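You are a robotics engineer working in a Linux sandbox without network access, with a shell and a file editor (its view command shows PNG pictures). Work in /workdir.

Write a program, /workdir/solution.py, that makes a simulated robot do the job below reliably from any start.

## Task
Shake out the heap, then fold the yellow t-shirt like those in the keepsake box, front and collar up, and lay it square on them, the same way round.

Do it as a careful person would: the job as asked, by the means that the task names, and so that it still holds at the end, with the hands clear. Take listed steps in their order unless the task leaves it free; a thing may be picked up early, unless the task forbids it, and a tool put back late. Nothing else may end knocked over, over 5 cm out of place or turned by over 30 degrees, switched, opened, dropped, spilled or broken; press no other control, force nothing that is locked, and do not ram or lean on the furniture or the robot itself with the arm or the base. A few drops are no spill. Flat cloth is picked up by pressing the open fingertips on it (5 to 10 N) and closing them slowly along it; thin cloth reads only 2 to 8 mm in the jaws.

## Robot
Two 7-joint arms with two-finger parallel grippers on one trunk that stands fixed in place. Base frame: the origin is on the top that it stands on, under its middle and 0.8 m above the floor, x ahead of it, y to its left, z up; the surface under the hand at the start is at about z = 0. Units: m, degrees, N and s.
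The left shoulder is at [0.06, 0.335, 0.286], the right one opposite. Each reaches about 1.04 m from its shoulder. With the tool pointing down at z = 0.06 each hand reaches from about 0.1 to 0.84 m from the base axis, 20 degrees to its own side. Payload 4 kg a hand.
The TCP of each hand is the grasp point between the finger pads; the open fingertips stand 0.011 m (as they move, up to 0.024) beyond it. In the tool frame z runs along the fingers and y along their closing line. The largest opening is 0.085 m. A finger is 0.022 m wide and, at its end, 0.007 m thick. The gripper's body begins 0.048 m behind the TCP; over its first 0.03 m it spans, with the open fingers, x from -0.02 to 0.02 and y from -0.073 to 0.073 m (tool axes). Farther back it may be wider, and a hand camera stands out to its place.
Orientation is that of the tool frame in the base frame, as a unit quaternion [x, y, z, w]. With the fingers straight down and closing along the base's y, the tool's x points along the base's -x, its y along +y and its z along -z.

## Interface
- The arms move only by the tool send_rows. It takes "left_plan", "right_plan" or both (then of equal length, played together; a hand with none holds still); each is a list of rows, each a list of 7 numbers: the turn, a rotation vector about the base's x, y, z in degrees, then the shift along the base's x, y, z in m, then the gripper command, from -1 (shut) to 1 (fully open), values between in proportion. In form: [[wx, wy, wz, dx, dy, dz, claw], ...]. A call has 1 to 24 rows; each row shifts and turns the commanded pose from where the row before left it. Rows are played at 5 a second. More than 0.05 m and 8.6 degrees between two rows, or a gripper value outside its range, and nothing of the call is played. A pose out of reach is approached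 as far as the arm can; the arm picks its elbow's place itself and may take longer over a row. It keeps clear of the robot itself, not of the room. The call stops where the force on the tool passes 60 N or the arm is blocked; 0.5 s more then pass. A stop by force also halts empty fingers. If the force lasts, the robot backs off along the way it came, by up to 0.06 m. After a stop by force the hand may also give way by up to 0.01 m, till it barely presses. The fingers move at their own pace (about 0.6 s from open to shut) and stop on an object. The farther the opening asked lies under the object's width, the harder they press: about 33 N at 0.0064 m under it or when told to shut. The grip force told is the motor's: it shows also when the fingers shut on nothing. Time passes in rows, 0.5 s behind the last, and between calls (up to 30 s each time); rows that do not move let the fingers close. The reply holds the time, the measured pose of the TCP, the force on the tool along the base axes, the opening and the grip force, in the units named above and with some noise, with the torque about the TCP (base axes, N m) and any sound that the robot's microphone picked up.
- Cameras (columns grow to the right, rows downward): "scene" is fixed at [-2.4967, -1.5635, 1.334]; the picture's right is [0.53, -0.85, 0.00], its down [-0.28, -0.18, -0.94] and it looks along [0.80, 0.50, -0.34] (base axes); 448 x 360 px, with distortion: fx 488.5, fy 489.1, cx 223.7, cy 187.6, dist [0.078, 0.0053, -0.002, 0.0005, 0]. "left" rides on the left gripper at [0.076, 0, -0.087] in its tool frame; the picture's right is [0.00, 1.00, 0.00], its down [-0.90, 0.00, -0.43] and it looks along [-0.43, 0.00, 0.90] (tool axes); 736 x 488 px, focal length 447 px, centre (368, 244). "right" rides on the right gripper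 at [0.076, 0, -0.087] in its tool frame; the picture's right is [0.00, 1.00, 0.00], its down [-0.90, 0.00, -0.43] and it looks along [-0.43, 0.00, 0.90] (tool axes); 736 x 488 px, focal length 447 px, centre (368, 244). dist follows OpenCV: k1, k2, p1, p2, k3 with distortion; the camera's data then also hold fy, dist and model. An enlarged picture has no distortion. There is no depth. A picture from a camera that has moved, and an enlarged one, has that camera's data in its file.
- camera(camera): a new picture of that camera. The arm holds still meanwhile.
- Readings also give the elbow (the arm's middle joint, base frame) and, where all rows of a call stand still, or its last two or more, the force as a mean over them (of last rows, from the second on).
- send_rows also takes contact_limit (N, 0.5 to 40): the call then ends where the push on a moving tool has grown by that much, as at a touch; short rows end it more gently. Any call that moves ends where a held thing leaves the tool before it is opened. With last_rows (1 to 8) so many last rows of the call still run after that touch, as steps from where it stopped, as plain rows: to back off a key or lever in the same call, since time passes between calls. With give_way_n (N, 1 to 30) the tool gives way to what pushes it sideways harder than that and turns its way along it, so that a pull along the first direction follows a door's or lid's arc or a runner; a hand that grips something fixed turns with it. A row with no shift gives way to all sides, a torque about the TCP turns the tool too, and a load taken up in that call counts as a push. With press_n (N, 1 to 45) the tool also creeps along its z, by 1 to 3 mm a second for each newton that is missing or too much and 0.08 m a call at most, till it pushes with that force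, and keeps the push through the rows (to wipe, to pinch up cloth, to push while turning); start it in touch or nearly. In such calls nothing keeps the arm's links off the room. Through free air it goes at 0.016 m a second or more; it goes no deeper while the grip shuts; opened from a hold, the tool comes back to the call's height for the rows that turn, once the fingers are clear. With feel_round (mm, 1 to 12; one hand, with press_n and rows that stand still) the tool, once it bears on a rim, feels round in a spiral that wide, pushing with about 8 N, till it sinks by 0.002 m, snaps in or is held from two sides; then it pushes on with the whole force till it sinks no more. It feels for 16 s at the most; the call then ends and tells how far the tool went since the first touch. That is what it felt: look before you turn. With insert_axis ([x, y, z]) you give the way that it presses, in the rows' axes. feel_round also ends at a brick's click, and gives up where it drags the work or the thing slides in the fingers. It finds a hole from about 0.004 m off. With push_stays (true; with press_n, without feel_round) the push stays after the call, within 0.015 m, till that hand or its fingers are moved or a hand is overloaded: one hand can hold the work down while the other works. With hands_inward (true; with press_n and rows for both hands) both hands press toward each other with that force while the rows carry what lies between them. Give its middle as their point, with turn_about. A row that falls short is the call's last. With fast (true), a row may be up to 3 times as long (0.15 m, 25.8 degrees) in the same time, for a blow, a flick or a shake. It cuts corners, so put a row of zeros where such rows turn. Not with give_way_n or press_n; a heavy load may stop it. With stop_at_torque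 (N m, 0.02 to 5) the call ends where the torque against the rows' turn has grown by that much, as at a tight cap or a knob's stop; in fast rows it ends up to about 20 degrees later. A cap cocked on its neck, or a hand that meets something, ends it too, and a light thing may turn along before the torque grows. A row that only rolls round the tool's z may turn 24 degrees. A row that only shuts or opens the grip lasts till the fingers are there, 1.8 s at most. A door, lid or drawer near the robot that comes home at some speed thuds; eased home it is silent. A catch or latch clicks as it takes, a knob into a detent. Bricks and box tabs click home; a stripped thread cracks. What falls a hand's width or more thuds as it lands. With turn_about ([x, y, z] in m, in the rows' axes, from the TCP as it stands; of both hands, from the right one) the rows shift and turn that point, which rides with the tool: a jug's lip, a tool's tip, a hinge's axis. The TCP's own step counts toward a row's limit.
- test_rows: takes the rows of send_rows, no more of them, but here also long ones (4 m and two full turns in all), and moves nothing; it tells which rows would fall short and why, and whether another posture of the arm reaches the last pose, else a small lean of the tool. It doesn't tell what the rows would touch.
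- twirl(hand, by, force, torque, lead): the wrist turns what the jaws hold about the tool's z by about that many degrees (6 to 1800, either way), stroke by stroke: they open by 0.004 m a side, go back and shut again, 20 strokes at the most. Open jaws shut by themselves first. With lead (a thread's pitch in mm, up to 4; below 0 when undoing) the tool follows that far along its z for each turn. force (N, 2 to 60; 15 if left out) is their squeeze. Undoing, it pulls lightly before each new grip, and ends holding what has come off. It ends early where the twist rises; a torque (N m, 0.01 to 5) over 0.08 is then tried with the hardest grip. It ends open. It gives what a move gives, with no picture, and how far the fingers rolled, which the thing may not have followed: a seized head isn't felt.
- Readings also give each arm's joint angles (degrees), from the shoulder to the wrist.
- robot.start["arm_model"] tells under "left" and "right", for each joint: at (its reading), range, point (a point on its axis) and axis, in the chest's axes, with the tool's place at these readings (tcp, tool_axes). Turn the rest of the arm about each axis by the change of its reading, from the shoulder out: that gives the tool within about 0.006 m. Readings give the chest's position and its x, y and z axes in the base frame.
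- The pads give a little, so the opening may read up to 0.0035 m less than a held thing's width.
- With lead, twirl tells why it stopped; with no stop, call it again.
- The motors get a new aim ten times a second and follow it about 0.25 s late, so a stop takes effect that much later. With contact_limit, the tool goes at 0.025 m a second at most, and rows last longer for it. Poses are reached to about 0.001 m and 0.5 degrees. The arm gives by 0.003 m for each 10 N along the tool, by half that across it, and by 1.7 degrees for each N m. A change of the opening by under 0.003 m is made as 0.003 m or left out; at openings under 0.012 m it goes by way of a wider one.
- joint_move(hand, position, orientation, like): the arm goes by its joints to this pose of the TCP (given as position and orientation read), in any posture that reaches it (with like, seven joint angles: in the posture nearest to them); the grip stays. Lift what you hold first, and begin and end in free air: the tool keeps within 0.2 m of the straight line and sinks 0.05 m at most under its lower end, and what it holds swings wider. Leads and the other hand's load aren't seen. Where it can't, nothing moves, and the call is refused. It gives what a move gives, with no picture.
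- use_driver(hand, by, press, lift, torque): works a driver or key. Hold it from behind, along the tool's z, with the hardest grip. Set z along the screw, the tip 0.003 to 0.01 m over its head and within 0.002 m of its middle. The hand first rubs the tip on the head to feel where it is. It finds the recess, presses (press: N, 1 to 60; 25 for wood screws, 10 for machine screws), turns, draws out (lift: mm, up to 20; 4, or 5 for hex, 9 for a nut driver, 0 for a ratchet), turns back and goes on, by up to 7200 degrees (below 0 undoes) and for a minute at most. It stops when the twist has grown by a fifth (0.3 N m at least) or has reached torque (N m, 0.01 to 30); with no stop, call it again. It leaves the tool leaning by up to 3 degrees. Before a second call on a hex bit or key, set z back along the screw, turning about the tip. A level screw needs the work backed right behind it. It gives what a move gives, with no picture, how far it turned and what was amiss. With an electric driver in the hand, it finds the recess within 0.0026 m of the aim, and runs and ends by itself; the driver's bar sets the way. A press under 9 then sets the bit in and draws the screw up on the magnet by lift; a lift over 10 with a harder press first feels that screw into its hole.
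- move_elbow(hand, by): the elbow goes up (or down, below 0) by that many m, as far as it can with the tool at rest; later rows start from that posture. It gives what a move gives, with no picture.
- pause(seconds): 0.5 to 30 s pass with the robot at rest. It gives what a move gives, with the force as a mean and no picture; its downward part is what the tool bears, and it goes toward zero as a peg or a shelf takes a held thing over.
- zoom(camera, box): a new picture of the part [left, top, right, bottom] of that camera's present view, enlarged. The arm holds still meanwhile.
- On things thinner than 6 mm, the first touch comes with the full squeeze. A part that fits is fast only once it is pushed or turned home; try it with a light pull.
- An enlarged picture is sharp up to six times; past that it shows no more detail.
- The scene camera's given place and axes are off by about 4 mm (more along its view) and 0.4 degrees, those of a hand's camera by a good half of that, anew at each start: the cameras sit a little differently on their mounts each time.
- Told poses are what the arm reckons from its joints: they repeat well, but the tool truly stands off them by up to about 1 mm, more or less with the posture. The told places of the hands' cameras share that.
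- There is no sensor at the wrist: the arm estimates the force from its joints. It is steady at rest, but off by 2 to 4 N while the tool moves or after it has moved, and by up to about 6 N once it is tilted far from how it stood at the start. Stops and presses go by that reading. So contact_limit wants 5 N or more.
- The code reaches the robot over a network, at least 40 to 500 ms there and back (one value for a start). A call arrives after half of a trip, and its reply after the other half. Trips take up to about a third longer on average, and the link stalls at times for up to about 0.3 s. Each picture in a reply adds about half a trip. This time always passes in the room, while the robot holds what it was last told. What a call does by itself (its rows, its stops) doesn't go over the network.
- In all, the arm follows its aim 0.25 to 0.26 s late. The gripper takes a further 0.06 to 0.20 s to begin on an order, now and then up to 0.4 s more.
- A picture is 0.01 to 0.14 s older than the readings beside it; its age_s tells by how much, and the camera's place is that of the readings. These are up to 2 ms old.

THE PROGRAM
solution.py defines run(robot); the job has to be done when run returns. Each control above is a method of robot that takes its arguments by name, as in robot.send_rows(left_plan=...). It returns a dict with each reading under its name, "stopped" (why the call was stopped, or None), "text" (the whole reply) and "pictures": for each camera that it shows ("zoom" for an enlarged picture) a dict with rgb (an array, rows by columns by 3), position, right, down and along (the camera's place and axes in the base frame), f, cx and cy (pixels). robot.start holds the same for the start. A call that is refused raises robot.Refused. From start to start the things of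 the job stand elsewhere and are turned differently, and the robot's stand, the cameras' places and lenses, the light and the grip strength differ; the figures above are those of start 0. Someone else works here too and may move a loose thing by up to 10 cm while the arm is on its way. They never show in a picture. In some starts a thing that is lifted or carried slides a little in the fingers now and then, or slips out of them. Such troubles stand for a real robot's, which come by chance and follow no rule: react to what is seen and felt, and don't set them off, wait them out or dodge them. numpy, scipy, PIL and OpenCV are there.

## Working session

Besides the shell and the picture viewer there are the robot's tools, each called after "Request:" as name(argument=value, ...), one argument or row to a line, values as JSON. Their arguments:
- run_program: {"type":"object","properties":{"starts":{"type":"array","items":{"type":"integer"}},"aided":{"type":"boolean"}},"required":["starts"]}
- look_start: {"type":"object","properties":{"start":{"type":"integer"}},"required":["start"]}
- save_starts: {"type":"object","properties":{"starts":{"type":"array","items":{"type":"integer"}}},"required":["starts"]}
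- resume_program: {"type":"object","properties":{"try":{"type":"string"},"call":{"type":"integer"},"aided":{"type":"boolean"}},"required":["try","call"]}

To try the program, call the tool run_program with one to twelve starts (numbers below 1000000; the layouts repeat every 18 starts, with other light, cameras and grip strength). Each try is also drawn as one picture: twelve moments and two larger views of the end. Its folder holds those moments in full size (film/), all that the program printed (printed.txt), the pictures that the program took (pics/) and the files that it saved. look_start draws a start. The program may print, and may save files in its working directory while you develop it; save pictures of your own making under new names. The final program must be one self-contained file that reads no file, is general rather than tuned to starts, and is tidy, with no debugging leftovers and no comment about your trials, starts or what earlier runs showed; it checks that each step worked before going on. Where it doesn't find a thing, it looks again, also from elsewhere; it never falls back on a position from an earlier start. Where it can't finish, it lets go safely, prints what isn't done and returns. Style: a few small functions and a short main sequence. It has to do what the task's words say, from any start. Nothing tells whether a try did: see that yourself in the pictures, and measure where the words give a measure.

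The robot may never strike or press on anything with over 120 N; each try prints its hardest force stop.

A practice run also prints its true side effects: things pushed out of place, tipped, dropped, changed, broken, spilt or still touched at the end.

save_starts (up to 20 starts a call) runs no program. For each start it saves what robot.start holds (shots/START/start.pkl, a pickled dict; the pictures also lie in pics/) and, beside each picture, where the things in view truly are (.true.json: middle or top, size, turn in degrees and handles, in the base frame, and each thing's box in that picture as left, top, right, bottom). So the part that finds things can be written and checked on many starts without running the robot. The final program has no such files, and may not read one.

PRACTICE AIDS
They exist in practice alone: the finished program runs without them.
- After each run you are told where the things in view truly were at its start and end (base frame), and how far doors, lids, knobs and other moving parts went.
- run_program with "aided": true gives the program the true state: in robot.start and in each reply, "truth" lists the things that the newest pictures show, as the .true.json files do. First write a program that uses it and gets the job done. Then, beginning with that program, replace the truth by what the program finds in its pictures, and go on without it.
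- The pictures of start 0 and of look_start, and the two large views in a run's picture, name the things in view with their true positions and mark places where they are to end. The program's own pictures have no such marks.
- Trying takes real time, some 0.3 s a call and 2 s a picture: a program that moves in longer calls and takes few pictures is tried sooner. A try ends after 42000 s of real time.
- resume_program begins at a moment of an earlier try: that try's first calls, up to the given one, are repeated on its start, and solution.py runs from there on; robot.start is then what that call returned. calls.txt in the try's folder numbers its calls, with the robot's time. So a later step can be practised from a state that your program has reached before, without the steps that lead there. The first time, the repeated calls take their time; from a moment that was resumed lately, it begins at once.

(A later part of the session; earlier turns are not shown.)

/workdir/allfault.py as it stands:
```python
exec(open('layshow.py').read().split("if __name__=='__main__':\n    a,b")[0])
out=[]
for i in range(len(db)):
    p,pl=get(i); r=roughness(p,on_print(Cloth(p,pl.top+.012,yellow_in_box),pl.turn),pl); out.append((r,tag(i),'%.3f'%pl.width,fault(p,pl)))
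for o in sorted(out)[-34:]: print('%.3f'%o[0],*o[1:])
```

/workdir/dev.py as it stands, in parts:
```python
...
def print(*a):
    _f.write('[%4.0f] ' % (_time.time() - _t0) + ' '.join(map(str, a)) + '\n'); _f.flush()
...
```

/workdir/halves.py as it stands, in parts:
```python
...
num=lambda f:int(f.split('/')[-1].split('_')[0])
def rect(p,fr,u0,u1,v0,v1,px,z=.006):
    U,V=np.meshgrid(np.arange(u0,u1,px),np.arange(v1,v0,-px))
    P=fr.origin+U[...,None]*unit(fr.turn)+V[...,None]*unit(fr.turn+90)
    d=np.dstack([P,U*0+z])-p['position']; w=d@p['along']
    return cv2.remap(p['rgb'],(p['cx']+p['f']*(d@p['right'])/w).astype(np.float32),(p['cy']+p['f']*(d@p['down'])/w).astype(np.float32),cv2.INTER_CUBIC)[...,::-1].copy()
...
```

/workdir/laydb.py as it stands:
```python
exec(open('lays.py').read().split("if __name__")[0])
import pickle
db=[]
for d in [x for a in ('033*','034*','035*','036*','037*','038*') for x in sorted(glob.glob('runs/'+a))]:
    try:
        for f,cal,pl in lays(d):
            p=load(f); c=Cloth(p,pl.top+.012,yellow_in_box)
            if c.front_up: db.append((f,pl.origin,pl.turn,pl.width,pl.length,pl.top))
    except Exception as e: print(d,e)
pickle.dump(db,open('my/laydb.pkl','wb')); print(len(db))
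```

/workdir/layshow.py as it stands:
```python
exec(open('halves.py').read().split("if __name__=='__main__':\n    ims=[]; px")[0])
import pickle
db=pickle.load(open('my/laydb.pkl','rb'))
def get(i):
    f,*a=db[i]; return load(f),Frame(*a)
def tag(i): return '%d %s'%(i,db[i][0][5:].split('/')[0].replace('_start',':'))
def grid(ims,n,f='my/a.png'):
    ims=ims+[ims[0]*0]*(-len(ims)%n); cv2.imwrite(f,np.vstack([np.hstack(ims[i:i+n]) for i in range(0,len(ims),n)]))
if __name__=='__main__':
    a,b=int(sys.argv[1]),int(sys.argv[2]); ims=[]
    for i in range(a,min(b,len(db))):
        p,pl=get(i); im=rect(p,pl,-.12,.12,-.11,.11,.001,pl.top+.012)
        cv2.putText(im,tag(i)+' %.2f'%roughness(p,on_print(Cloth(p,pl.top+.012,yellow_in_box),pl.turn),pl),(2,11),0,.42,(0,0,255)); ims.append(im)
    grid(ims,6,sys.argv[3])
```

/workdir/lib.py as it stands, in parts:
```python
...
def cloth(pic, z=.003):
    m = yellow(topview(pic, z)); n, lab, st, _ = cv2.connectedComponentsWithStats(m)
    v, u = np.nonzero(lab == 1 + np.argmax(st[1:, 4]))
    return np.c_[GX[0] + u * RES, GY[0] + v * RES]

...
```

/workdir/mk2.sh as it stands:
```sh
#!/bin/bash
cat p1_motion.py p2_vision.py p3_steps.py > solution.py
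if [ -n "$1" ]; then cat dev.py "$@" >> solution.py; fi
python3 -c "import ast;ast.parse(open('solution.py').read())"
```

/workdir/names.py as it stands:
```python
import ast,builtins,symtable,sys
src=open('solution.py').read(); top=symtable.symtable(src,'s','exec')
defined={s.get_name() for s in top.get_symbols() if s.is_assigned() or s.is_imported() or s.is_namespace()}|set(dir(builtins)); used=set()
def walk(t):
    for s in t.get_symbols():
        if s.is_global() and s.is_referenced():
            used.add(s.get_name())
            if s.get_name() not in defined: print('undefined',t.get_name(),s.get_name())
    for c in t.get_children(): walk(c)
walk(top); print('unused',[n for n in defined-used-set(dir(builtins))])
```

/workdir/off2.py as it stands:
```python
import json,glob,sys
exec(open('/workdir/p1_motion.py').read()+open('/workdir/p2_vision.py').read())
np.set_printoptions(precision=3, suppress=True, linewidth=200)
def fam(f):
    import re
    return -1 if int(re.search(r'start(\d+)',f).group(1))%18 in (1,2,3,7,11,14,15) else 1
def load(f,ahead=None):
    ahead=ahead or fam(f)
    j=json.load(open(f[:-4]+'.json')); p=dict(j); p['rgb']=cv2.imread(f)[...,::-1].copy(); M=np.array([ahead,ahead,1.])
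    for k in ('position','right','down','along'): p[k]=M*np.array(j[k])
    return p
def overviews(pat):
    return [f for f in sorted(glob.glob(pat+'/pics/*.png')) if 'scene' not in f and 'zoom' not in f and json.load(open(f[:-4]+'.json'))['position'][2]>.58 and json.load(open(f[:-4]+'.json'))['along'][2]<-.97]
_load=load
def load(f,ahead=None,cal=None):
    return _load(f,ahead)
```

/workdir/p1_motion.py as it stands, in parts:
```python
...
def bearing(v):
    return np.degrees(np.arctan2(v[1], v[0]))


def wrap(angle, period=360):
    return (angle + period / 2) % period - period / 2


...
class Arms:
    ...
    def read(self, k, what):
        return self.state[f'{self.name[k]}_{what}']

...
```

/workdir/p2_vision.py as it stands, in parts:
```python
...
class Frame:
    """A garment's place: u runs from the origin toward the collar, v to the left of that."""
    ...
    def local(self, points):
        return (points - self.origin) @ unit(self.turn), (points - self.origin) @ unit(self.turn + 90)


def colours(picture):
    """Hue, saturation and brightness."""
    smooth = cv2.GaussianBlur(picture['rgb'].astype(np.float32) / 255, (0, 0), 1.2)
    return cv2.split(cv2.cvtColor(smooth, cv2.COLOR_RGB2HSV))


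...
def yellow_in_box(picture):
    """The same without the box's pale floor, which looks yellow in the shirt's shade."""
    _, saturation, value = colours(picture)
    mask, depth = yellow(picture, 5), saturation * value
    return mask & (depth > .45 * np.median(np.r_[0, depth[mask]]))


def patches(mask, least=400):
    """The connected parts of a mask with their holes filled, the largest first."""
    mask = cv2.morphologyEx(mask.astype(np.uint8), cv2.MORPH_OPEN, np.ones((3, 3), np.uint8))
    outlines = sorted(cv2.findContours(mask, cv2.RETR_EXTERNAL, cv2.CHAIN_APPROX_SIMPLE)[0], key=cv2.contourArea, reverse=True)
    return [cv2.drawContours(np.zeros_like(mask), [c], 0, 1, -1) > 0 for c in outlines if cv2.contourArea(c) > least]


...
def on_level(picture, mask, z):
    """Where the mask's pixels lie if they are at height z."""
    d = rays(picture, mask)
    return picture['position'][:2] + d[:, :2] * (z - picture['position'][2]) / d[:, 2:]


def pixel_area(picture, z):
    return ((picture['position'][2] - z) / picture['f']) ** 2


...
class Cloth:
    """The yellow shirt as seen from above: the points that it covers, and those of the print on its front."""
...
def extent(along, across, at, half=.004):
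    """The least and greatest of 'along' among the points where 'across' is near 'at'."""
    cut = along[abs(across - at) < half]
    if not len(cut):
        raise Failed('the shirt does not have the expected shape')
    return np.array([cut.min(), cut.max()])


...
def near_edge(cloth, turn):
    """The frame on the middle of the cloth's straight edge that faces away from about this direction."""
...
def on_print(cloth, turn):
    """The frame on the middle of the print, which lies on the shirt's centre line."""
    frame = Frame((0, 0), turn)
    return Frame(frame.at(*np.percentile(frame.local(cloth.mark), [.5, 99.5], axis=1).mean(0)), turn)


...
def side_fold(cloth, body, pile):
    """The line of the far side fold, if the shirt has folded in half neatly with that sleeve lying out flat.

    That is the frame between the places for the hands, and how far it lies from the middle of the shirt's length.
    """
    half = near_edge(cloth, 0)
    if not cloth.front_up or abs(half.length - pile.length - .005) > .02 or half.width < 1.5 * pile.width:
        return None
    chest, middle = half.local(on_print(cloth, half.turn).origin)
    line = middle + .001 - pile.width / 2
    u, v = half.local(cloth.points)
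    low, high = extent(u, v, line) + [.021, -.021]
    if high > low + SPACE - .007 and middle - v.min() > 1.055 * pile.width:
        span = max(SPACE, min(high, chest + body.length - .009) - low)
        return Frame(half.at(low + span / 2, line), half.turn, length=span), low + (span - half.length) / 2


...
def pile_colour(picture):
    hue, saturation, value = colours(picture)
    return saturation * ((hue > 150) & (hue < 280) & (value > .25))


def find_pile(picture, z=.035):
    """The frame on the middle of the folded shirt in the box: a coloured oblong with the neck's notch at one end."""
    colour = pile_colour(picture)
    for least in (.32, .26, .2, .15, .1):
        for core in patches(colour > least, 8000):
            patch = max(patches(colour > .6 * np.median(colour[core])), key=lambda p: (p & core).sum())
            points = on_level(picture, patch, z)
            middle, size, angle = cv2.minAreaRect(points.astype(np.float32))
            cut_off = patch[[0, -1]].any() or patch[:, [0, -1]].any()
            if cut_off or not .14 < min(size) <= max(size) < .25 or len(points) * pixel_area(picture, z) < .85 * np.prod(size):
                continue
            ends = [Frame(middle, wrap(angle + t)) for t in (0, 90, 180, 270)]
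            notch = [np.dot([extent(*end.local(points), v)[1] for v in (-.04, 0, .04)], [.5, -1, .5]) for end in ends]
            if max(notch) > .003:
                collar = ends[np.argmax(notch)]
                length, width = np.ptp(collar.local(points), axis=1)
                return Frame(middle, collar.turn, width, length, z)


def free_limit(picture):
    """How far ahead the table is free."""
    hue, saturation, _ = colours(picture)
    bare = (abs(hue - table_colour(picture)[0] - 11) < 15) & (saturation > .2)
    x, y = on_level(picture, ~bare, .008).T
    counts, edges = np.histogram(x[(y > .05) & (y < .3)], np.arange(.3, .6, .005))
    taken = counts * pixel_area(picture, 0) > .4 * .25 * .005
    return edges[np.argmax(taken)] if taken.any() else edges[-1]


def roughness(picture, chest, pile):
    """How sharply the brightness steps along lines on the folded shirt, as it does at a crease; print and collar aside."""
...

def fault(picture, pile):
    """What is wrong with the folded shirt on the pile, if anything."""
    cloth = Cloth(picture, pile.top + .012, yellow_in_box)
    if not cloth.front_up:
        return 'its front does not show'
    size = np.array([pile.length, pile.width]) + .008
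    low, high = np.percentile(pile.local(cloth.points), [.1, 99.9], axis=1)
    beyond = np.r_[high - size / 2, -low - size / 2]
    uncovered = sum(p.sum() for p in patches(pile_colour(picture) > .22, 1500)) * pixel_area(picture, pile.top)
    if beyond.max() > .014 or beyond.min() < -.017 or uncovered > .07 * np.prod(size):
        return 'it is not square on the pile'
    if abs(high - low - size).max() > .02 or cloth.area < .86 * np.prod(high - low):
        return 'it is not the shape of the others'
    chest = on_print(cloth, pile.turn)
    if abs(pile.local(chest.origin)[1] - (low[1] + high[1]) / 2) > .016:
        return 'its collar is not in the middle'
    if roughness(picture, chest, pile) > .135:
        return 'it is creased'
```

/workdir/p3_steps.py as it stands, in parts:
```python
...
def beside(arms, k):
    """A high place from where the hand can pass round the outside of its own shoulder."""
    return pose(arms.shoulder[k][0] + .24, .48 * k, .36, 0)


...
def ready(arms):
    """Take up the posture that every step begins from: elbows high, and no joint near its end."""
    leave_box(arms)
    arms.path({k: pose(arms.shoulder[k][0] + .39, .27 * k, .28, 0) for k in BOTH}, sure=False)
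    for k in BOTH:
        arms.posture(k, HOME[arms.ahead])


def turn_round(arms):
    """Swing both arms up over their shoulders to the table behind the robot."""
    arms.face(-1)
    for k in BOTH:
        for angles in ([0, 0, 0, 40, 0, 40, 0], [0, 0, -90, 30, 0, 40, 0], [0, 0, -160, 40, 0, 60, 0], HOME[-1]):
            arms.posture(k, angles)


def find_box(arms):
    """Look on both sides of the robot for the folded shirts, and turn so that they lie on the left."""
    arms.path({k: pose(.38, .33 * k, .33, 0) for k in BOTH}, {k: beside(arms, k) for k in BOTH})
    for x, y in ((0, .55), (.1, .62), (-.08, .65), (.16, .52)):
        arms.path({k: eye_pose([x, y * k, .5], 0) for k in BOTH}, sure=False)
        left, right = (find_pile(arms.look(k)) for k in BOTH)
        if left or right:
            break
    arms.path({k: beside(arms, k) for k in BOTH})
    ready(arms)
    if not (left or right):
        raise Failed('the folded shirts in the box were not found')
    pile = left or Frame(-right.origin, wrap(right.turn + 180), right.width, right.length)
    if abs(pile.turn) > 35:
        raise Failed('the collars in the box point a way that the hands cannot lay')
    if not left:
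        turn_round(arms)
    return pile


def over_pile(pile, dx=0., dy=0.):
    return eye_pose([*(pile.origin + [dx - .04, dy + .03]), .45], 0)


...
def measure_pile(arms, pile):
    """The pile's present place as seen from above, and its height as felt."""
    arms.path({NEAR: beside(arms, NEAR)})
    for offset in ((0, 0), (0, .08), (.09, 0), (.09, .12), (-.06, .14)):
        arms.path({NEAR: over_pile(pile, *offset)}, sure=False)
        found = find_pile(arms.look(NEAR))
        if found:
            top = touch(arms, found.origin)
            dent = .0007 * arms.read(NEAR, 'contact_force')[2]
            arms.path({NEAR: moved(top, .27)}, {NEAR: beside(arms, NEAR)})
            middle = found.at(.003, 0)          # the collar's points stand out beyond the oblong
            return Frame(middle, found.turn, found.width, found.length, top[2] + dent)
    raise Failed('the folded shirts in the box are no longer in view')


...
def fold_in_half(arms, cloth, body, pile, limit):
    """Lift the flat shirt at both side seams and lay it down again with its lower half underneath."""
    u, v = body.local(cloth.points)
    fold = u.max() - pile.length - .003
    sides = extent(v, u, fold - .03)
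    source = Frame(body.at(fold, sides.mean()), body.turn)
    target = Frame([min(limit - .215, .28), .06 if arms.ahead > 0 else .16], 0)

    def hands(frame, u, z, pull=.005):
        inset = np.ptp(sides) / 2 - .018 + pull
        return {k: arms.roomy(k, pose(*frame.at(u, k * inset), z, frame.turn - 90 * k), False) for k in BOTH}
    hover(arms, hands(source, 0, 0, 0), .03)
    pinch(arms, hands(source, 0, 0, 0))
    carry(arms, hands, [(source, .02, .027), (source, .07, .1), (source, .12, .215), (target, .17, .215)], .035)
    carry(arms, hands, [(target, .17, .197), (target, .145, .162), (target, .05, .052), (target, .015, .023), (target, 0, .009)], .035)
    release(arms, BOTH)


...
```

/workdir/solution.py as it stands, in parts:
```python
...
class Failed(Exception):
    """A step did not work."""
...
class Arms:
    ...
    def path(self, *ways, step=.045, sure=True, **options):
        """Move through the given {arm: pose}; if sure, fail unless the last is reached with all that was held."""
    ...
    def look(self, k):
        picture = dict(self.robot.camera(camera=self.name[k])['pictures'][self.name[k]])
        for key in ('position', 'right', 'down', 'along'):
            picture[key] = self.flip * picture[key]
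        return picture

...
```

View /workdir/my/b.png

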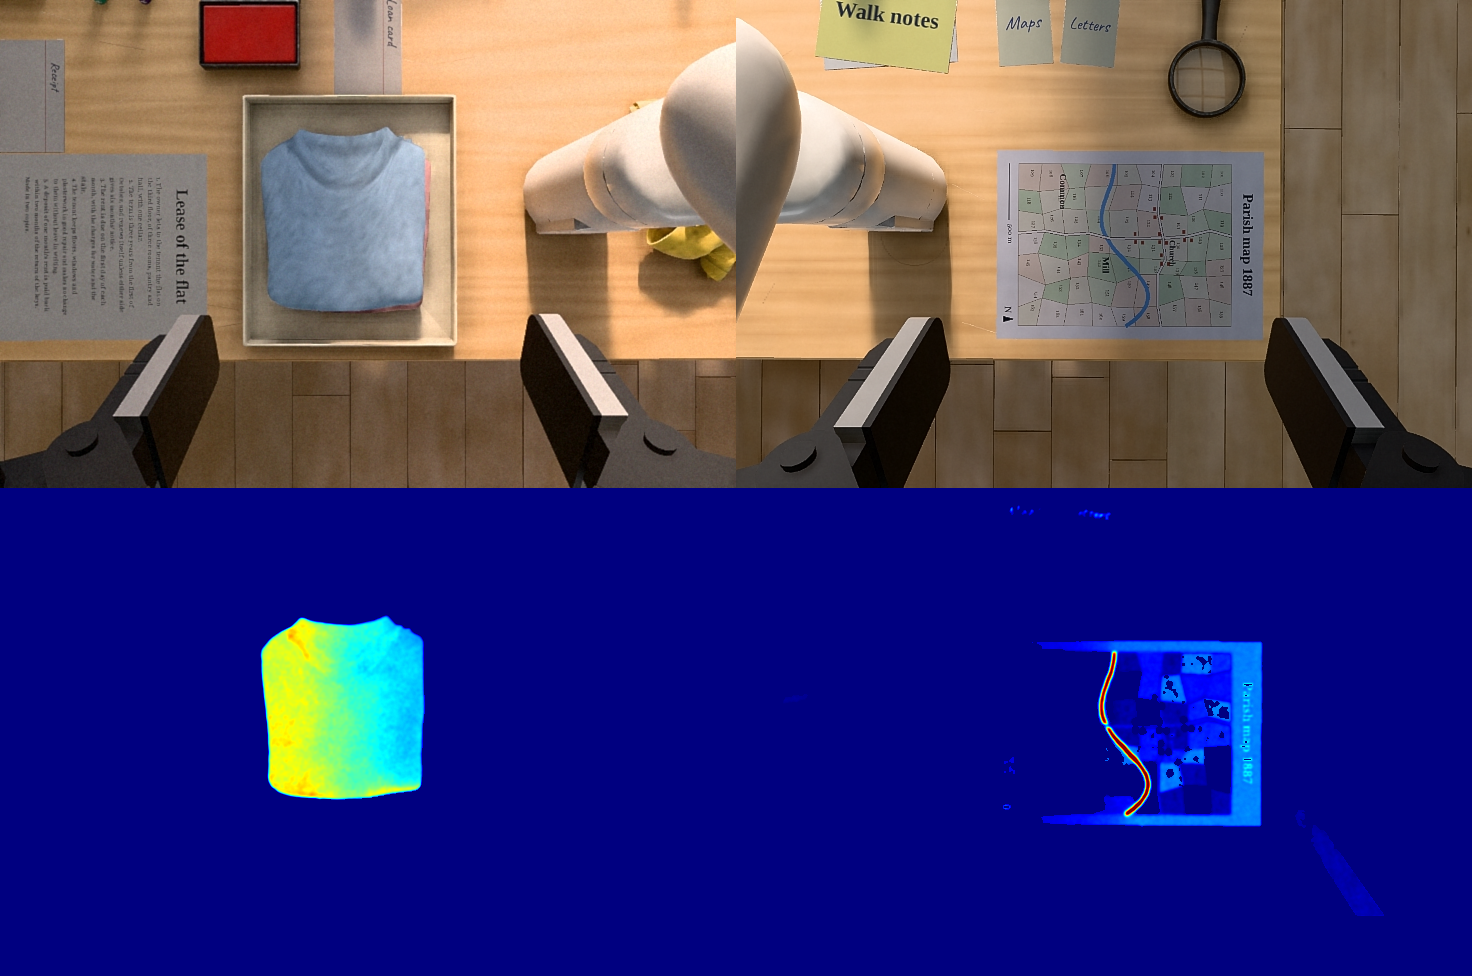

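View /workdir/my/a.png

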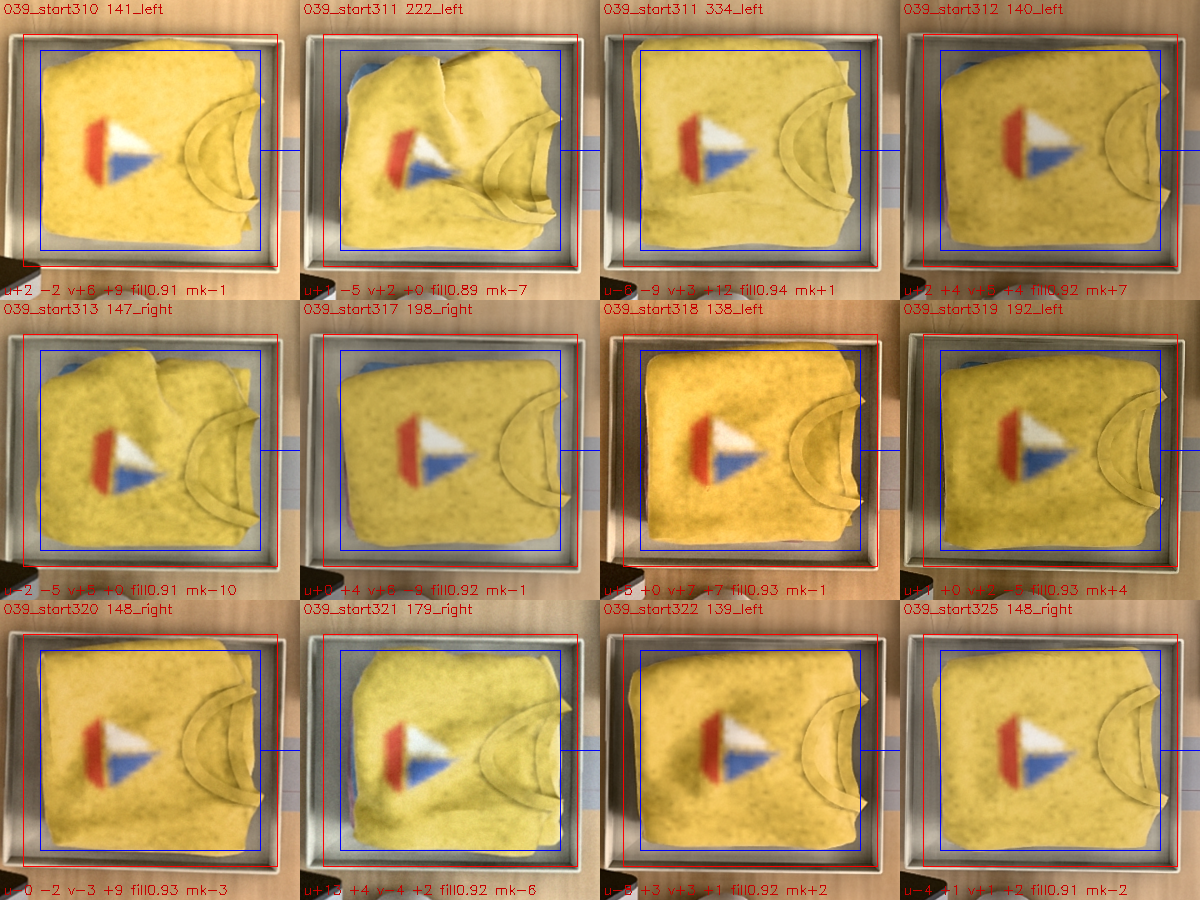

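```bash
cd /workdir && sed -i "s/'037\*','038\*')/'037*','038*','039*')/" laydb.py && python3 laydb.py && cat > pleat.py <<'E'
exec(open('layshow.py').read().split("if __name__=='__main__':\n    a,b")[0])
def half(i):
    f=db[i][0]; d=f.split('/pics')[0]
    o=[o for o in sorted(overviews(d),key=num) if num(o)<num(f)][-1]; return load(o)
if __name__=='__main__':
    ims=[]; px=.0013
    for i in eval(sys.argv[1]):
        p=half(i); h=Cloth(p,.006); hf=near_edge(h,0); q,pl=get(i)
        im=rect(p,hf,-.015,.2185,-.23,.23,px); b=rect(q,pl,-.117,.1165,-.11,.11,px,pl.top+.012)
        im=np.vstack([im[:,:179],b[:,:179]]); cv2.putText(im,tag(i),(2,12),0,.42,(0,0,255)); ims.append(im)
    grid(ims,8)
E
python3 pleat.py '[2,4,43,52,58,65,66,67,79,82,72,28,11,12,16,59]'
```

```text
90
```

View /workdir/my/a.png

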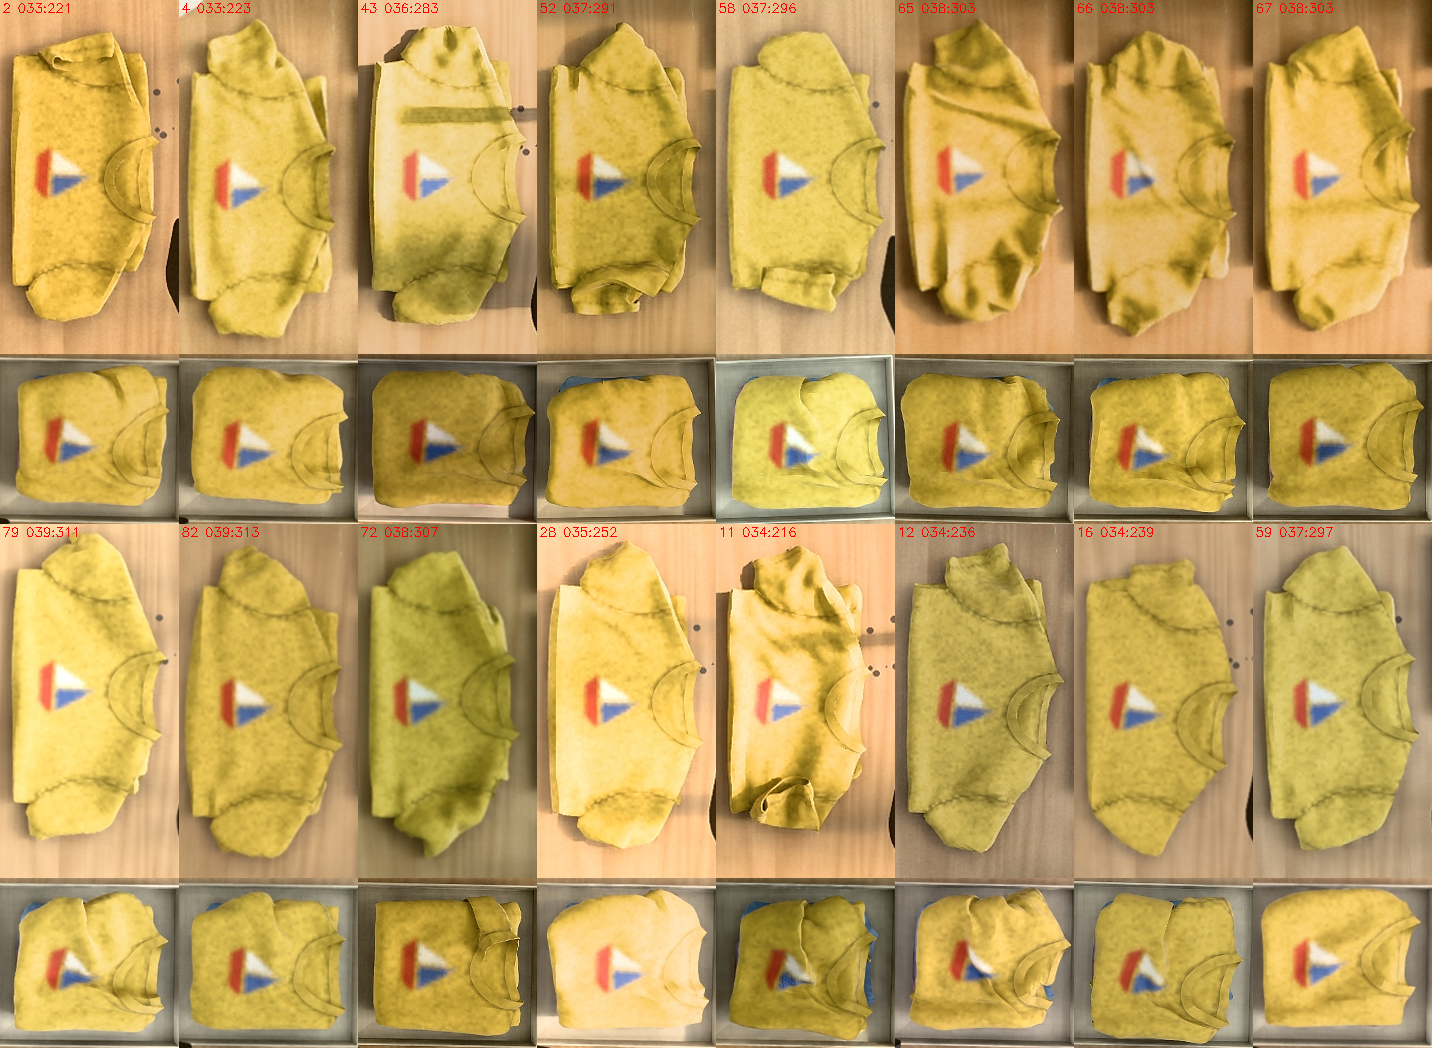

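```bash
cd /workdir && sed -n 95,115p runs/039_start313/calls.txt | cut -c1-260; cat > pleat2.py <<'E'
exec(open('pleat.py').read().split("if __name__=='__main__':\n    ims=[]; px=.0013")[0])
bad={2:2,4:1,43:1,52:2,58:2,65:2,66:2,67:1,79:2,82:2,72:2,28:1,11:2,12:2,16:2,59:1}
rows=[]
for i in range(len(db)):
    p=half(i); h=Cloth(p,.006); hf=near_edge(h,0); q,pl=get(i)
    chest,mid=hf.local(on_print(h,hf.turn).origin); u,v=hf.local(h.points); line=mid+.001-pl.width/2
    lo,hi=extent(u,v,line); hp=extent(u,v,mid+pl.width/2)[1]
    c=Cloth(q,pl.top+.012,yellow_in_box); ch=on_print(c,pl.turn); U,V=ch.local(c.points)
    hue,s,val=colours(q); whole=patches(yellow_in_box(q))[0]
    red=on_level(q,whole&((hue<20)|(hue>330))&(s>.4),pl.top+.012).mean(0); blue=on_level(q,whole&(abs(hue-220)<30)&(s>.25),pl.top+.012).mean(0)
    rot=wrap(bearing(blue-red)-pl.turn)
    rows.append((bad.get(i,0),i,fam(db[i][0]),chest*1e3,hf.length*1e3,(hi-lo)*1e3,(hi-chest)*1e3,(hp-chest)*1e3,(mid-v.min())*1e3,(v.max()-mid)*1e3,hf.turn,rot,pl.local(ch.origin)[1]*1e3))
print('bad i fam chest len ridge ridge_top plus_top farsleeve nearsleeve turn rot printv')
for r in sorted(rows,key=lambda r:r[3]): print(('%d %-12s %2d '+'%6.0f'*10)%(r[0],tag(r[1]),*r[2:]))
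E
python3 pleat2.py
```

```text
95 242.6 s send_rows
96 242.8 s camera
97 247.6 s send_rows
98 251.1 s send_rows
99 256.3 s send_rows
100 258.7 s send_rows
101 258.9 s camera
102 263.6 s send_rows
103 266.4 s joint_move
104 268.2 s joint_move
105 271.5 s send_rows
106 273.4 s send_rows
107 276.3 s send_rows
108 280.0 s send_rows
109 284.6 s send_rows
110 287.2 s pause
111 292.1 s send_rows
112 296.4 s send_rows
113 299.4 s send_rows
114 302.3 s send_rows
115 302.5 s camera
bad i fam chest len ridge ridge_top plus_top farsleeve nearsleeve turn rot printv
0 20 034:244    1     51   189   188   135   132   202   194    -0   -25     4
0 27 034:250    1     52   190   187   135   134   193   193     0   -27    -4
0 18 034:241   -1     53   192   177   124   123   200   201    -1   -21    -9
0 21 034:244    1     54   201   202   147   143   182   200     2   -22     9
0 19 034:243    1     55   190   181   126   104   216   191    -1   -19    -1
0 87 039:321   -1     55   188   185   129   128   187   192    -1   -25    -6
2 66 038:303   -1     56   195   184   130   119   209   187    -1   -34   -10
0 9 033:231    -1     56   188   181   125   129   198   180    -0   -31     7
0 6 033:227    -1     56   188   181   125   115   201   194    -1   -30    -4
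2 2 033:221     1     56   189   176   121   121   194   183    -0   -33    -1
0 17 034:241   -1     57   197   186   125   127   196   184     1   -34    -0
0 26 034:250    1     57   192   188   131   124   184   193    -1   -30     3
1 4 033:223    -1     58   187   182   123   120   198   216    -1   -30    -9
0 78 039:310    1     58   195   179   121   114   198   196    -1   -26    -1
2 16 034:239    1     58   195   177   120   120   195   190    -0   -46   -11
2 11 034:216    1     59   184   173   114   113   169   201     0   -49    -9
0 39 036:277   -1     59   196   179   120   120   183   199    -2   -25    -0
0 14 034:238    1     60   197   190   130   126   197   206    -2   -25    12
2 72 038:307   -1     60   194   180   118   115   202   195    -0   -28    -3
1 67 038:303   -1     60   200   187   126   117   200   194    -0   -26    -3
0 7 033:228     1     60   189   181   121   106   198   180    -0   -25     3
0 47 037:288    1     61   197   177   117   120   187   201    -1   -27     3
0 86 039:320   -1     61   196   176   115   118   194   199    -1   -21    -3
0 46 036:287    1     61   196   179   117   129   187   192    -1   -26     1
0 45 036:286    1     61   195   190   128   126   205   184    -1   -30    -5
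0 40 036:280    1     62   196   178   116   115   197   195    -2   -28     3
0 84 039:318    1     62   197   183   119   116   201   206     0   -25    -1
0 31 035:255   -1     63   191   182   120   105   199   185    -2   -26     1
0 1 033:218    -1     63   193   177   116   113   173   189    -0   -32    -9
0 54 037:293    1     63   190   169   106   107   191   191    -1   -20     2
2 79 039:311    1     63   201   179   115   114   199   201     1   -32    -7
2 65 038:303   -1     63   201   177   116   112   195   198    -2   -37   -10
0 25 034:248   -1     63   193   186   124   110   174   205    -3   -26    -8
0 80 039:311    1     64   195   182   118   111   195   184    -0   -22     1
0 76 038:315    1     64   198   184   116   118   196   198     0   -22    -2
0 56 037:295   -1     64   190   172   108   104   188   195    -1   -22     2
0 0 033:217    -1     64   195   186   123   111   196   197    -2   -28    -2
0 15 034:238    1     65   196   188   124   120   190   193    -1   -30    11
0 24 034:247    1     65   198   178   115   115   194   192    -1   -30    10
0 73 038:308   -1     65   192   172   107   124   191   192    -0   -22    -8
0 51 037:291   -1     65   199   183   119   117   191   204    -1   -28     1
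0 22 034:245   -1     65   199   186   122   125   178   204    -2   -21     2
2 52 037:291   -1     65   198   179   113   113   179   200     0   -34    -4
1 59 037:297    1     66   199   182   116   111   189   205    -1   -25    -1
2 82 039:313   -1     66   197   186   114   124   201   206     2   -33   -11
0 5 033:224     1     66   193   179   112    93   190   185    -0   -29     4
0 29 035:253   -1     66   196   179   114    99   194   188    -2   -29    -3
0 8 033:230    -1     67   202   189   122   117   209   206    -3   -26    -1
0 71 038:306    1     67   197   179   111   113   194   197     0   -29     0
0 61 037:299   -1     67   201   184   117   107   198   213    -2   -27    -3
0 30 035:254   -1     68   202   182   115   116   200   200    -0   -31     0
0 35 035:266   -1     68   201   183   118   104   205   202    -4   -16    -5
0 83 039:317   -1     68   197   181   112   108   204   197    -1   -24    -1
2 12 034:236   -1     69   202   172   103   116   192   208     2   -43     4
0 55 037:294    1     69   189   170   102    93   179   200    -0   -21     0
0 50 037:290   -1     69   199   184   114   109   200   177     0   -28    -3
0 49 037:290   -1     70   199   178   110   110   189   194    -0   -27    -1
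0 23 034:245   -1     70   198   184   114   114   196   211    -0   -30    -5
1 43 036:283    1     70   202   186   115   114   193   196     1   -27    -2
0 75 038:314    1     70   203   183   115   112   184   192    -3   -27    -1
0 42 036:282    1     70   197   182   111   108   192   201    -1   -32     1
0 70 038:305    1     70   200   186   115    96   193   198    -2   -26    11
0 38 036:275    1     71   199   183   111   114   207   194     1   -30    -5
0 36 035:267   -1     71   205   182   116   106   201   198    -3   -20     3
0 85 039:319    1     71   200   183   112   107   199   212    -2   -28     4
0 62 038:300    1     71   199   182   112   109   200   211    -0   -24    -3
0 3 033:222     1     71   203   185   117   109   217   205    -2   -30    -1
0 41 036:281   -1     71   201   187   114   108   195   187    -0   -26     2
0 60 037:298    1     71   195   181   109   108   214   179     0   -22    -3
0 64 038:302   -1     72   197   182   109   109   188   203     0   -29    -3
0 77 038:315    1     72   201   183   113   112   184   191    -2   -26     2
1 28 035:252    1     72   198   181   109   108   191   208     0   -27    -8
0 33 035:258    1     72   199   180   110   111   192   194    -2   -24    -5
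0 81 039:312    1     72   198   183   110   105   194   202    -1   -28     6
0 44 036:284   -1     72   200   183   111   108   194   167     0   -27     1
0 48 037:289   -1     73   203   187   115   106   195   196    -2   -24     9
2 58 037:296    1     73   202   186   112   110   176   188     0   -33    -8
0 69 038:304    1     73   200   183   108   107   192   188    -2   -22     0
0 57 037:296    1     74   202   186   111   103   187   202    -2   -30    -2
0 63 038:301    1     74   199   186   110   107   199   208    -0   -25    -5
0 10 033:233    1     74   201   187   110   106   189   202     2   -30    -1
0 13 034:237   -1     75   199   179   107   103   188   198    -3   -30     5
0 32 035:256    1     75   206   185   112   106   214   197     0   -24     3
0 53 037:292    1     75   202   186   112   106   191   211    -2   -23   -11
0 34 035:260    1     76   204   182   108   105   203   197    -2   -20    -7
0 88 039:322    1     77   206   187   111   105   197   203    -1   -26     2
0 74 038:309   -1     77   200   180   102   103   191   177     2   -25    11
0 89 039:325   -1     78   204   188   110   103   198   198    -1   -24    -2
0 37 036:273   -1     82   212   190   107   106   175   192    -1   -17    -4
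0 68 038:304    1     88   215   197   109   101   192   200    -3   -21   -12
```

```bash
cd /workdir && cat > notch.py <<'E'
exec(open('pleat.py').read().split("if __name__=='__main__':\n    ims=[]; px=.0013")[0])
bad={2:2,4:1,43:1,52:2,58:2,65:2,66:2,67:1,79:2,82:2,72:2,28:1,11:2,12:2,16:2,59:1}
rows=[]
for i in range(len(db)):
    q,pl=get(i); c=Cloth(q,pl.top+.012,yellow_in_box); ch=on_print(c,pl.turn); u,v=pl.local(c.points)
    us=np.arange(-.06,.055,.003); e=np.array([extent(v,u,x,.001) for x in us])*[-1,1]
    k=6
    d=(e[:-2*k]+e[2*k:])/2-e[k:-k]
    rows.append((d.max(0)[1]*1e3,d.max(0)[0]*1e3,roughness(q,ch,pl),bad.get(i,0),tag(i)))
for r in sorted(rows)[-36:]: print('%.1f %.1f  %.3f %d %s'%r)
print('minus side',sorted((round(r[1],1),r[4]) for r in rows)[-6:])
print([ (round(r[0],1),round(r[2],3),r[4]) for r in sorted(rows)[:-36] if r[3] or r[2]>.1])
E
python3 notch.py
cat > boxdb.py <<'E'
exec(open('off2.py').read())
import pickle
out=[]
for d in sorted(glob.glob('runs/0[23]*')):
    if int(d[5:8])<25: continue
    for f in sorted(glob.glob(d+'/pics/*.png')):
        if 'scene' in f or 'zoom' in f or '/000_' in f: continue
        j=json.load(open(f[:-4]+'.json'))
        if j['along'][2]<-.97 and abs(j['position'][1])>.45 and .4<j['position'][2]<.55:
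            p=load(f,1)
            if Cloth(p,.05).area>.02 and p['position'][2]<.48: continue
            out.append((f,np.sign(j['position'][1])==fam(f)))
pickle.dump(out,open('my/boxdb.pkl','wb')); print(len(out),sum(b for f,b in out))
E
python3 boxdb.py
```

```text
0.9 1.3  0.149 0 5 033:224
0.9 1.3  0.080 0 80 039:311
0.9 0.9  0.061 0 7 033:228
0.9 0.4  0.097 0 15 034:238
0.9 0.9  0.114 1 59 037:297
0.9 0.5  0.037 0 6 033:227
0.9 5.3  0.161 0 21 034:244
1.3 0.9  0.045 0 41 036:281
1.3 1.3  0.073 0 23 034:245
1.3 0.9  0.071 0 47 037:288
1.3 0.5  0.079 0 1 033:218
1.3 0.9  0.066 0 35 035:266
1.3 1.3  0.057 0 31 035:255
1.3 0.9  0.077 0 38 036:275
1.8 0.9  0.062 0 30 035:254
2.2 1.3  0.097 1 4 033:223
3.1 0.5  0.077 0 75 038:314
3.1 1.3  0.192 2 66 038:303
3.1 0.9  0.221 2 2 033:221
3.5 1.8  0.069 0 13 034:237
3.5 1.3  0.114 0 87 039:321
3.5 0.9  0.053 0 45 036:286
4.0 0.9  0.265 2 72 038:307
4.0 1.3  0.233 2 52 037:291
4.4 0.9  0.078 1 28 035:252
4.4 0.9  0.097 1 67 038:303
4.4 0.9  0.221 2 65 038:303
4.4 0.9  0.244 0 18 034:241
4.4 1.3  0.096 1 43 036:283
4.5 0.9  0.174 0 20 034:244
4.8 1.3  0.244 2 12 034:236
6.2 0.9  0.113 2 82 039:313
7.0 0.9  0.138 2 79 039:311
7.1 0.9  0.172 2 58 037:296
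8.0 1.8  0.338 2 11 034:216
10.5 1.3  0.323 2 16 034:239
minus side [(np.float64(1.7), '19 034:243'), (np.float64(1.8), '11 034:216'), (np.float64(1.8), '13 034:237'), (np.float64(1.8), '54 037:293'), (np.float64(1.8), '8 033:230'), (np.float64(5.3), '21 034:244')]
[(np.float64(0.4), np.float64(0.145), '68 038:304'), (np.float64(0.4), np.float64(0.116), '76 038:315'), (np.float64(0.4), np.float64(0.115), '17 034:241'), (np.float64(0.5), np.float64(0.121), '33 035:258'), (np.float64(0.5), np.float64(0.121), '3 033:222'), (np.float64(0.9), np.float64(0.127), '26 034:250'), (np.float64(0.9), np.float64(0.109), '69 038:304')]
491 366
```

```bash
cd /workdir && cat > pile2.py <<'E'
exec(open('off2.py').read())
import pickle
from multiprocessing import Pool
old=find_pile
def new(picture, z=.035, dbg=False):
    colour = pile_colour(picture)
    edge = cv2.morphologyEx(colour, cv2.MORPH_GRADIENT, np.ones((3, 3)))

    def sharpness(patch):
        return np.percentile(edge[cv2.morphologyEx(patch.astype(np.uint8), cv2.MORPH_GRADIENT, np.ones((3, 3))) > 0], 10)
    for patch in sorted((p for least in np.arange(.06, .3, .02) for p in patches(colour > least, 8000)), key=sharpness, reverse=True):
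        points = on_level(picture, patch, z)
        middle, size, angle = cv2.minAreaRect(points.astype(np.float32))
        cut_off = patch[[0, -1]].any() or patch[:, [0, -1]].any()
        if cut_off or not .14 < min(size) <= max(size) < .25 or len(points) * pixel_area(picture, z) < .85 * np.prod(size):
            continue
        ends = [Frame(middle, wrap(angle + t)) for t in (0, 90, 180, 270)]
        notch = [np.dot([extent(*end.local(points), v)[1] for v in (-.04, 0, .04)], [.5, -1, .5]) for end in ends]
        if max(notch) > .003:
            collar = ends[np.argmax(notch)]
            length, width = np.ptp(collar.local(points), axis=1)
            fr=Frame(middle, collar.turn, width, length, z); fr.sh=sharpness(patch); fr.notch=max(notch)
            return fr
def vec(r,f): return None if not r else np.r_[r.origin*1e3,wrap(r.turn-(0 if fam(f)>0 else 180)),r.width*1e3,r.length*1e3,getattr(r,'sh',0),getattr(r,'notch',0)*1e3]
def one(a):
    f,isbox,seed=a; p=load(f,1)
    if seed:
        g=np.random.default_rng(seed); im=p['rgb'].astype(np.float32)
        y,x=np.mgrid[:488,:736]; t=g.uniform(0,6.28); s=1/(1+np.exp(-((x-350)*np.cos(t)+(y-220)*np.sin(t)-g.uniform(-80,80))/g.uniform(5,40)))
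        im=im*g.uniform(.8,1.1)*(1+g.uniform(-.06,.06,3))*(1+s[...,None]*g.uniform(0,1)*np.array([.4,.3,.15]))
        p['rgb']=im.clip(0,255).astype(np.uint8)
    return f,isbox,vec(old(p),f),vec(new(p),f),seed
if __name__=='__main__':
    db=pickle.load(open('my/boxdb.pkl','rb')); cv2.setNumThreads(1)
    for aug in (0,1):
        R=Pool(4).map(one,[(f,b,aug*(i+1)) for i,(f,b) in enumerate(db)])
        ok=lambda v:v is not None and abs(v[2])<6 and 165<v[3]<180 and 183<v[4]<200
        for k,n in ((2,'old'),(3,'new')):
            print(aug,n,'good',sum(ok(r[k]) for r in R if r[1]),'none',sum(r[k] is None for r in R if r[1]),'wrong',sum(r[k] is not None and not ok(r[k]) for r in R if r[1]),'false',sum(r[k] is not None for r in R if not r[1]))
        D=np.array([r[3]-r[2] for r in R if r[1] and ok(r[2]) and ok(r[3])]); print('new-old',D.mean(0),D.std(0),'min sharp,notch',D.min(0)[5:])
        for r in [r for r in R if (r[1] and not ok(r[3]) and (r[3] is not None or ok(r[2]))) or (not r[1] and r[3] is not None)][:14]: print('  ',r[0][5:],r[1],ok(r[2]),r[3],r[4])
E
nproc; time python3 pile2.py
```

```text
2
0 old good 365 none 0 wrong 1 false 0
0 new good 366 none 0 wrong 0 false 1
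new-old [-0.015 -0.036 -0.01   0.792  0.759  0.147  7.137] [0.304 0.482 0.501 0.617 0.532 0.018 0.419] min sharp,notch [0.088 5.967]
   036_start283/pics/007_right.png False False [  44.754 -669.575   89.971  191.849  184.561    0.023    3.648] 0
1 old good 328 none 28 wrong 10 false 0
1 new good 351 none 11 wrong 4 false 0
new-old [-0.018 -0.045 -0.066  1.098  1.026  0.13   7.16 ] [0.324 0.489 0.531 0.823 0.653 0.026 0.438] min sharp,notch [0.063 5.985]
   029_start119/pics/007_right.png True False [  23.025 -527.474  -88.704  187.446  166.416    0.007   18.643] 103
   032_start209/pics/007_right.png True False [  21.276 -520.301   -0.249  164.875  187.796    0.008    6.785] 147
   036_start282/pics/257_left.png True False [ 78.225 520.154   0.837 161.356 185.558   0.13    7.055] 345
   036_start283/pics/308_left.png True False [ 77.028 533.25  -86.664 188.998 147.846   0.01    5.075] 353
real	0m51.527s
user	1m29.860s
sys	0m11.429s
```

```bash
cd /workdir && for i in 1 2 3; do cp p${i}_*.py my/p${i}_039.py; done; cp solution.py my/solution_039.py; python3 - <<'E'
s=open('p2_vision.py').read()
a=s.index('def find_pile'); b=s.index('def free_limit')
s=s[:a]+'''def sharp_patches(colour):
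    """The patches of this colour, however pale, whose outlines run along edges; the sharpest first."""
    def slope(image):
        return cv2.morphologyEx(image.astype(np.float32), cv2.MORPH_GRADIENT, np.ones((3, 3)))
    edge = slope(colour)
    found = [(np.percentile(edge[slope(p) > 0], 10), p) for least in np.arange(.06, .3, .02) for p in patches(colour > least, 8000)]
    return [patch for sharpness, patch in sorted(found, key=lambda f: -f[0]) if sharpness > .035]


def find_pile(picture, z=.035):
    """The frame on the middle of the folded shirt in the box: a coloured oblong with the neck's notch at one end."""
    for patch in sharp_patches(pile_colour(picture)):
        points = on_level(picture, patch, z)
        middle, size, angle = cv2.minAreaRect(points.astype(np.float32))
        cut_off = patch[[0, -1]].any() or patch[:, [0, -1]].any()
        if cut_off or not .14 < min(size) <= max(size) < .25 or len(points) * pixel_area(picture, z) < .85 * np.prod(size):
            continue
        ends = [Frame(middle, wrap(angle + t)) for t in (0, 90, 180, 270)]
        notch = [np.dot([extent(*end.local(points), v)[1] for v in (-.04, 0, .04)], [.5, -1, .5]) for end in ends]
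        if max(notch) > .003:
            collar = ends[np.argmax(notch)]
            length, width = np.ptp(collar.local(points), axis=1)
            return Frame(middle, collar.turn, width, length, z)


'''+s[b:]
s=s.replace('def fault(picture, pile):','''def deepest_nick(cloth, pile):
    """How far a side of the folded shirt's outline turns in at one place, as it does at a pleat."""
    u, v = pile.local(cloth.points)
    sides = np.array([extent(v, u, x, .001) for x in np.arange(-.35 * pile.width, .32 * pile.width, .003)]) * [-1, 1]
    return ((sides[:-12] + sides[12:]) / 2 - sides[6:-6]).max()


def fault(picture, pile):''')
old='if roughness(picture, chest, pile) > .135:'; assert old in s
s=s.replace(old,'if roughness(picture, chest, pile) > .135 or deepest_nick(cloth, pile) > .0042:')
old='abs(half.length - pile.length - .005) > .02'; assert old in s
s=s.replace(old,'abs(half.length - pile.length - .011) > .015')
open('p2_vision.py','w').write(s)

s=open('p3_steps.py').read()
a=s.index("        left, right = (find_pile"); b=s.index('def over_pile')
s=s[:a]+'''        left, right = (find_pile(arms.look(k)) for k in BOTH)
        pile = left or right and Frame(-right.origin, wrap(right.turn + 180), right.width, right.length)
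        if can_lay_on(pile):
            break
    arms.path({k: beside(arms, k) for k in BOTH})
    ready(arms)
    if not can_lay_on(pile):
        raise Failed('the collars in the box point a way that the hands cannot lay' if pile else 'the box was not found')
    if not left:
        turn_round(arms)
    return pile


'''+s[b:]
s=s.replace('def find_box(arms):','''def can_lay_on(pile):
    return pile and abs(pile.turn) < 35


def find_box(arms):''')
old="        if found:\n            top = touch"; assert old in s
s=s.replace(old,"        if can_lay_on(found):\n            top = touch")
old='fold = u.max() - pile.length - .003'; assert old in s
s=s.replace(old,'fold = u.max() - pile.length - .0065')
open('p3_steps.py','w').write(s)
E
python3 allfault.py | awk '$1>.07' | grep -v "None" ; python3 allfault.py | grep -c None; python3 pile2.py | grep old; ./mk2.sh; python3 names.py; diff solution.py my/solution_039.py | grep '^<' | cut -c1-150 | tail -24
```

```text
0.081 32 035:256 0.172 it is not square on the pile
0.096 43 036:283 0.169 it is creased
0.097 67 038:303 0.170 it is creased
0.113 82 039:313 0.170 it is creased
0.138 79 039:311 0.172 it is creased
0.145 68 038:304 0.172 it is creased
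0.149 5 033:224 0.172 it is creased
0.161 21 034:244 0.169 it is not square on the pile
0.172 58 037:296 0.174 it is creased
0.174 20 034:244 0.169 it is creased
0.192 66 038:303 0.170 it is creased
0.221 2 033:221 0.171 it is creased
0.221 65 038:303 0.171 it is creased
0.233 52 037:291 0.171 it is creased
0.244 12 034:236 0.173 it is not the shape of the others
0.244 18 034:241 0.170 it is creased
0.265 72 038:307 0.170 it is creased
0.323 16 034:239 0.172 it is creased
0.338 11 034:216 0.171 it is not the shape of the others
Still running in the background as job /tmp/bash_jobs.1000/605b93399000 (pid 15573).
```

```bash
cd /workdir; cat /tmp/bash_jobs.1000/605b93399000/stdout | tail -8; cat /tmp/bash_jobs.1000/605b93399000/stderr | tail; ps aux --sort=-%cpu | head -8 | cut -c1-160
```

```text
0.221 2 033:221 0.171 it is creased
0.221 65 038:303 0.171 it is creased
0.233 52 037:291 0.171 it is creased
0.244 12 034:236 0.173 it is not the shape of the others
0.244 18 034:241 0.170 it is creased
0.265 72 038:307 0.170 it is creased
0.323 16 034:239 0.172 it is creased
0.338 11 034:216 0.171 it is not the shape of the others
USER       PID %CPU %MEM    VSZ   RSS TTY      STAT START   TIME COMMAND
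root     15316  0.2  0.0      0     0 ?        I    02:12   0:02 [kdamond.0]
root         1  0.1  0.2  63312 12184 ?        S<Ll Dec29   2:40 /process_api --firecracker-init --addr 0.0.0.0:2024 --max-ws-buffer-size 32768 --block-local-co
root     15103  0.0  0.0      0     0 ?        I    00:40   0:01 [kworker/1:1-mm_percpu_wq]
root     15097  0.0  0.0      0     0 ?        I    00:39   0:01 [kworker/0:0-virtio_vsock]
root       440  0.0  0.0   5552  1072 ?        Sl   Dec29   0:08 line_io_tools/binary_backend --uid 1000 --gid 1000 --startup-timeout 60 --env {"AWS_CA_BUNDLE":
```

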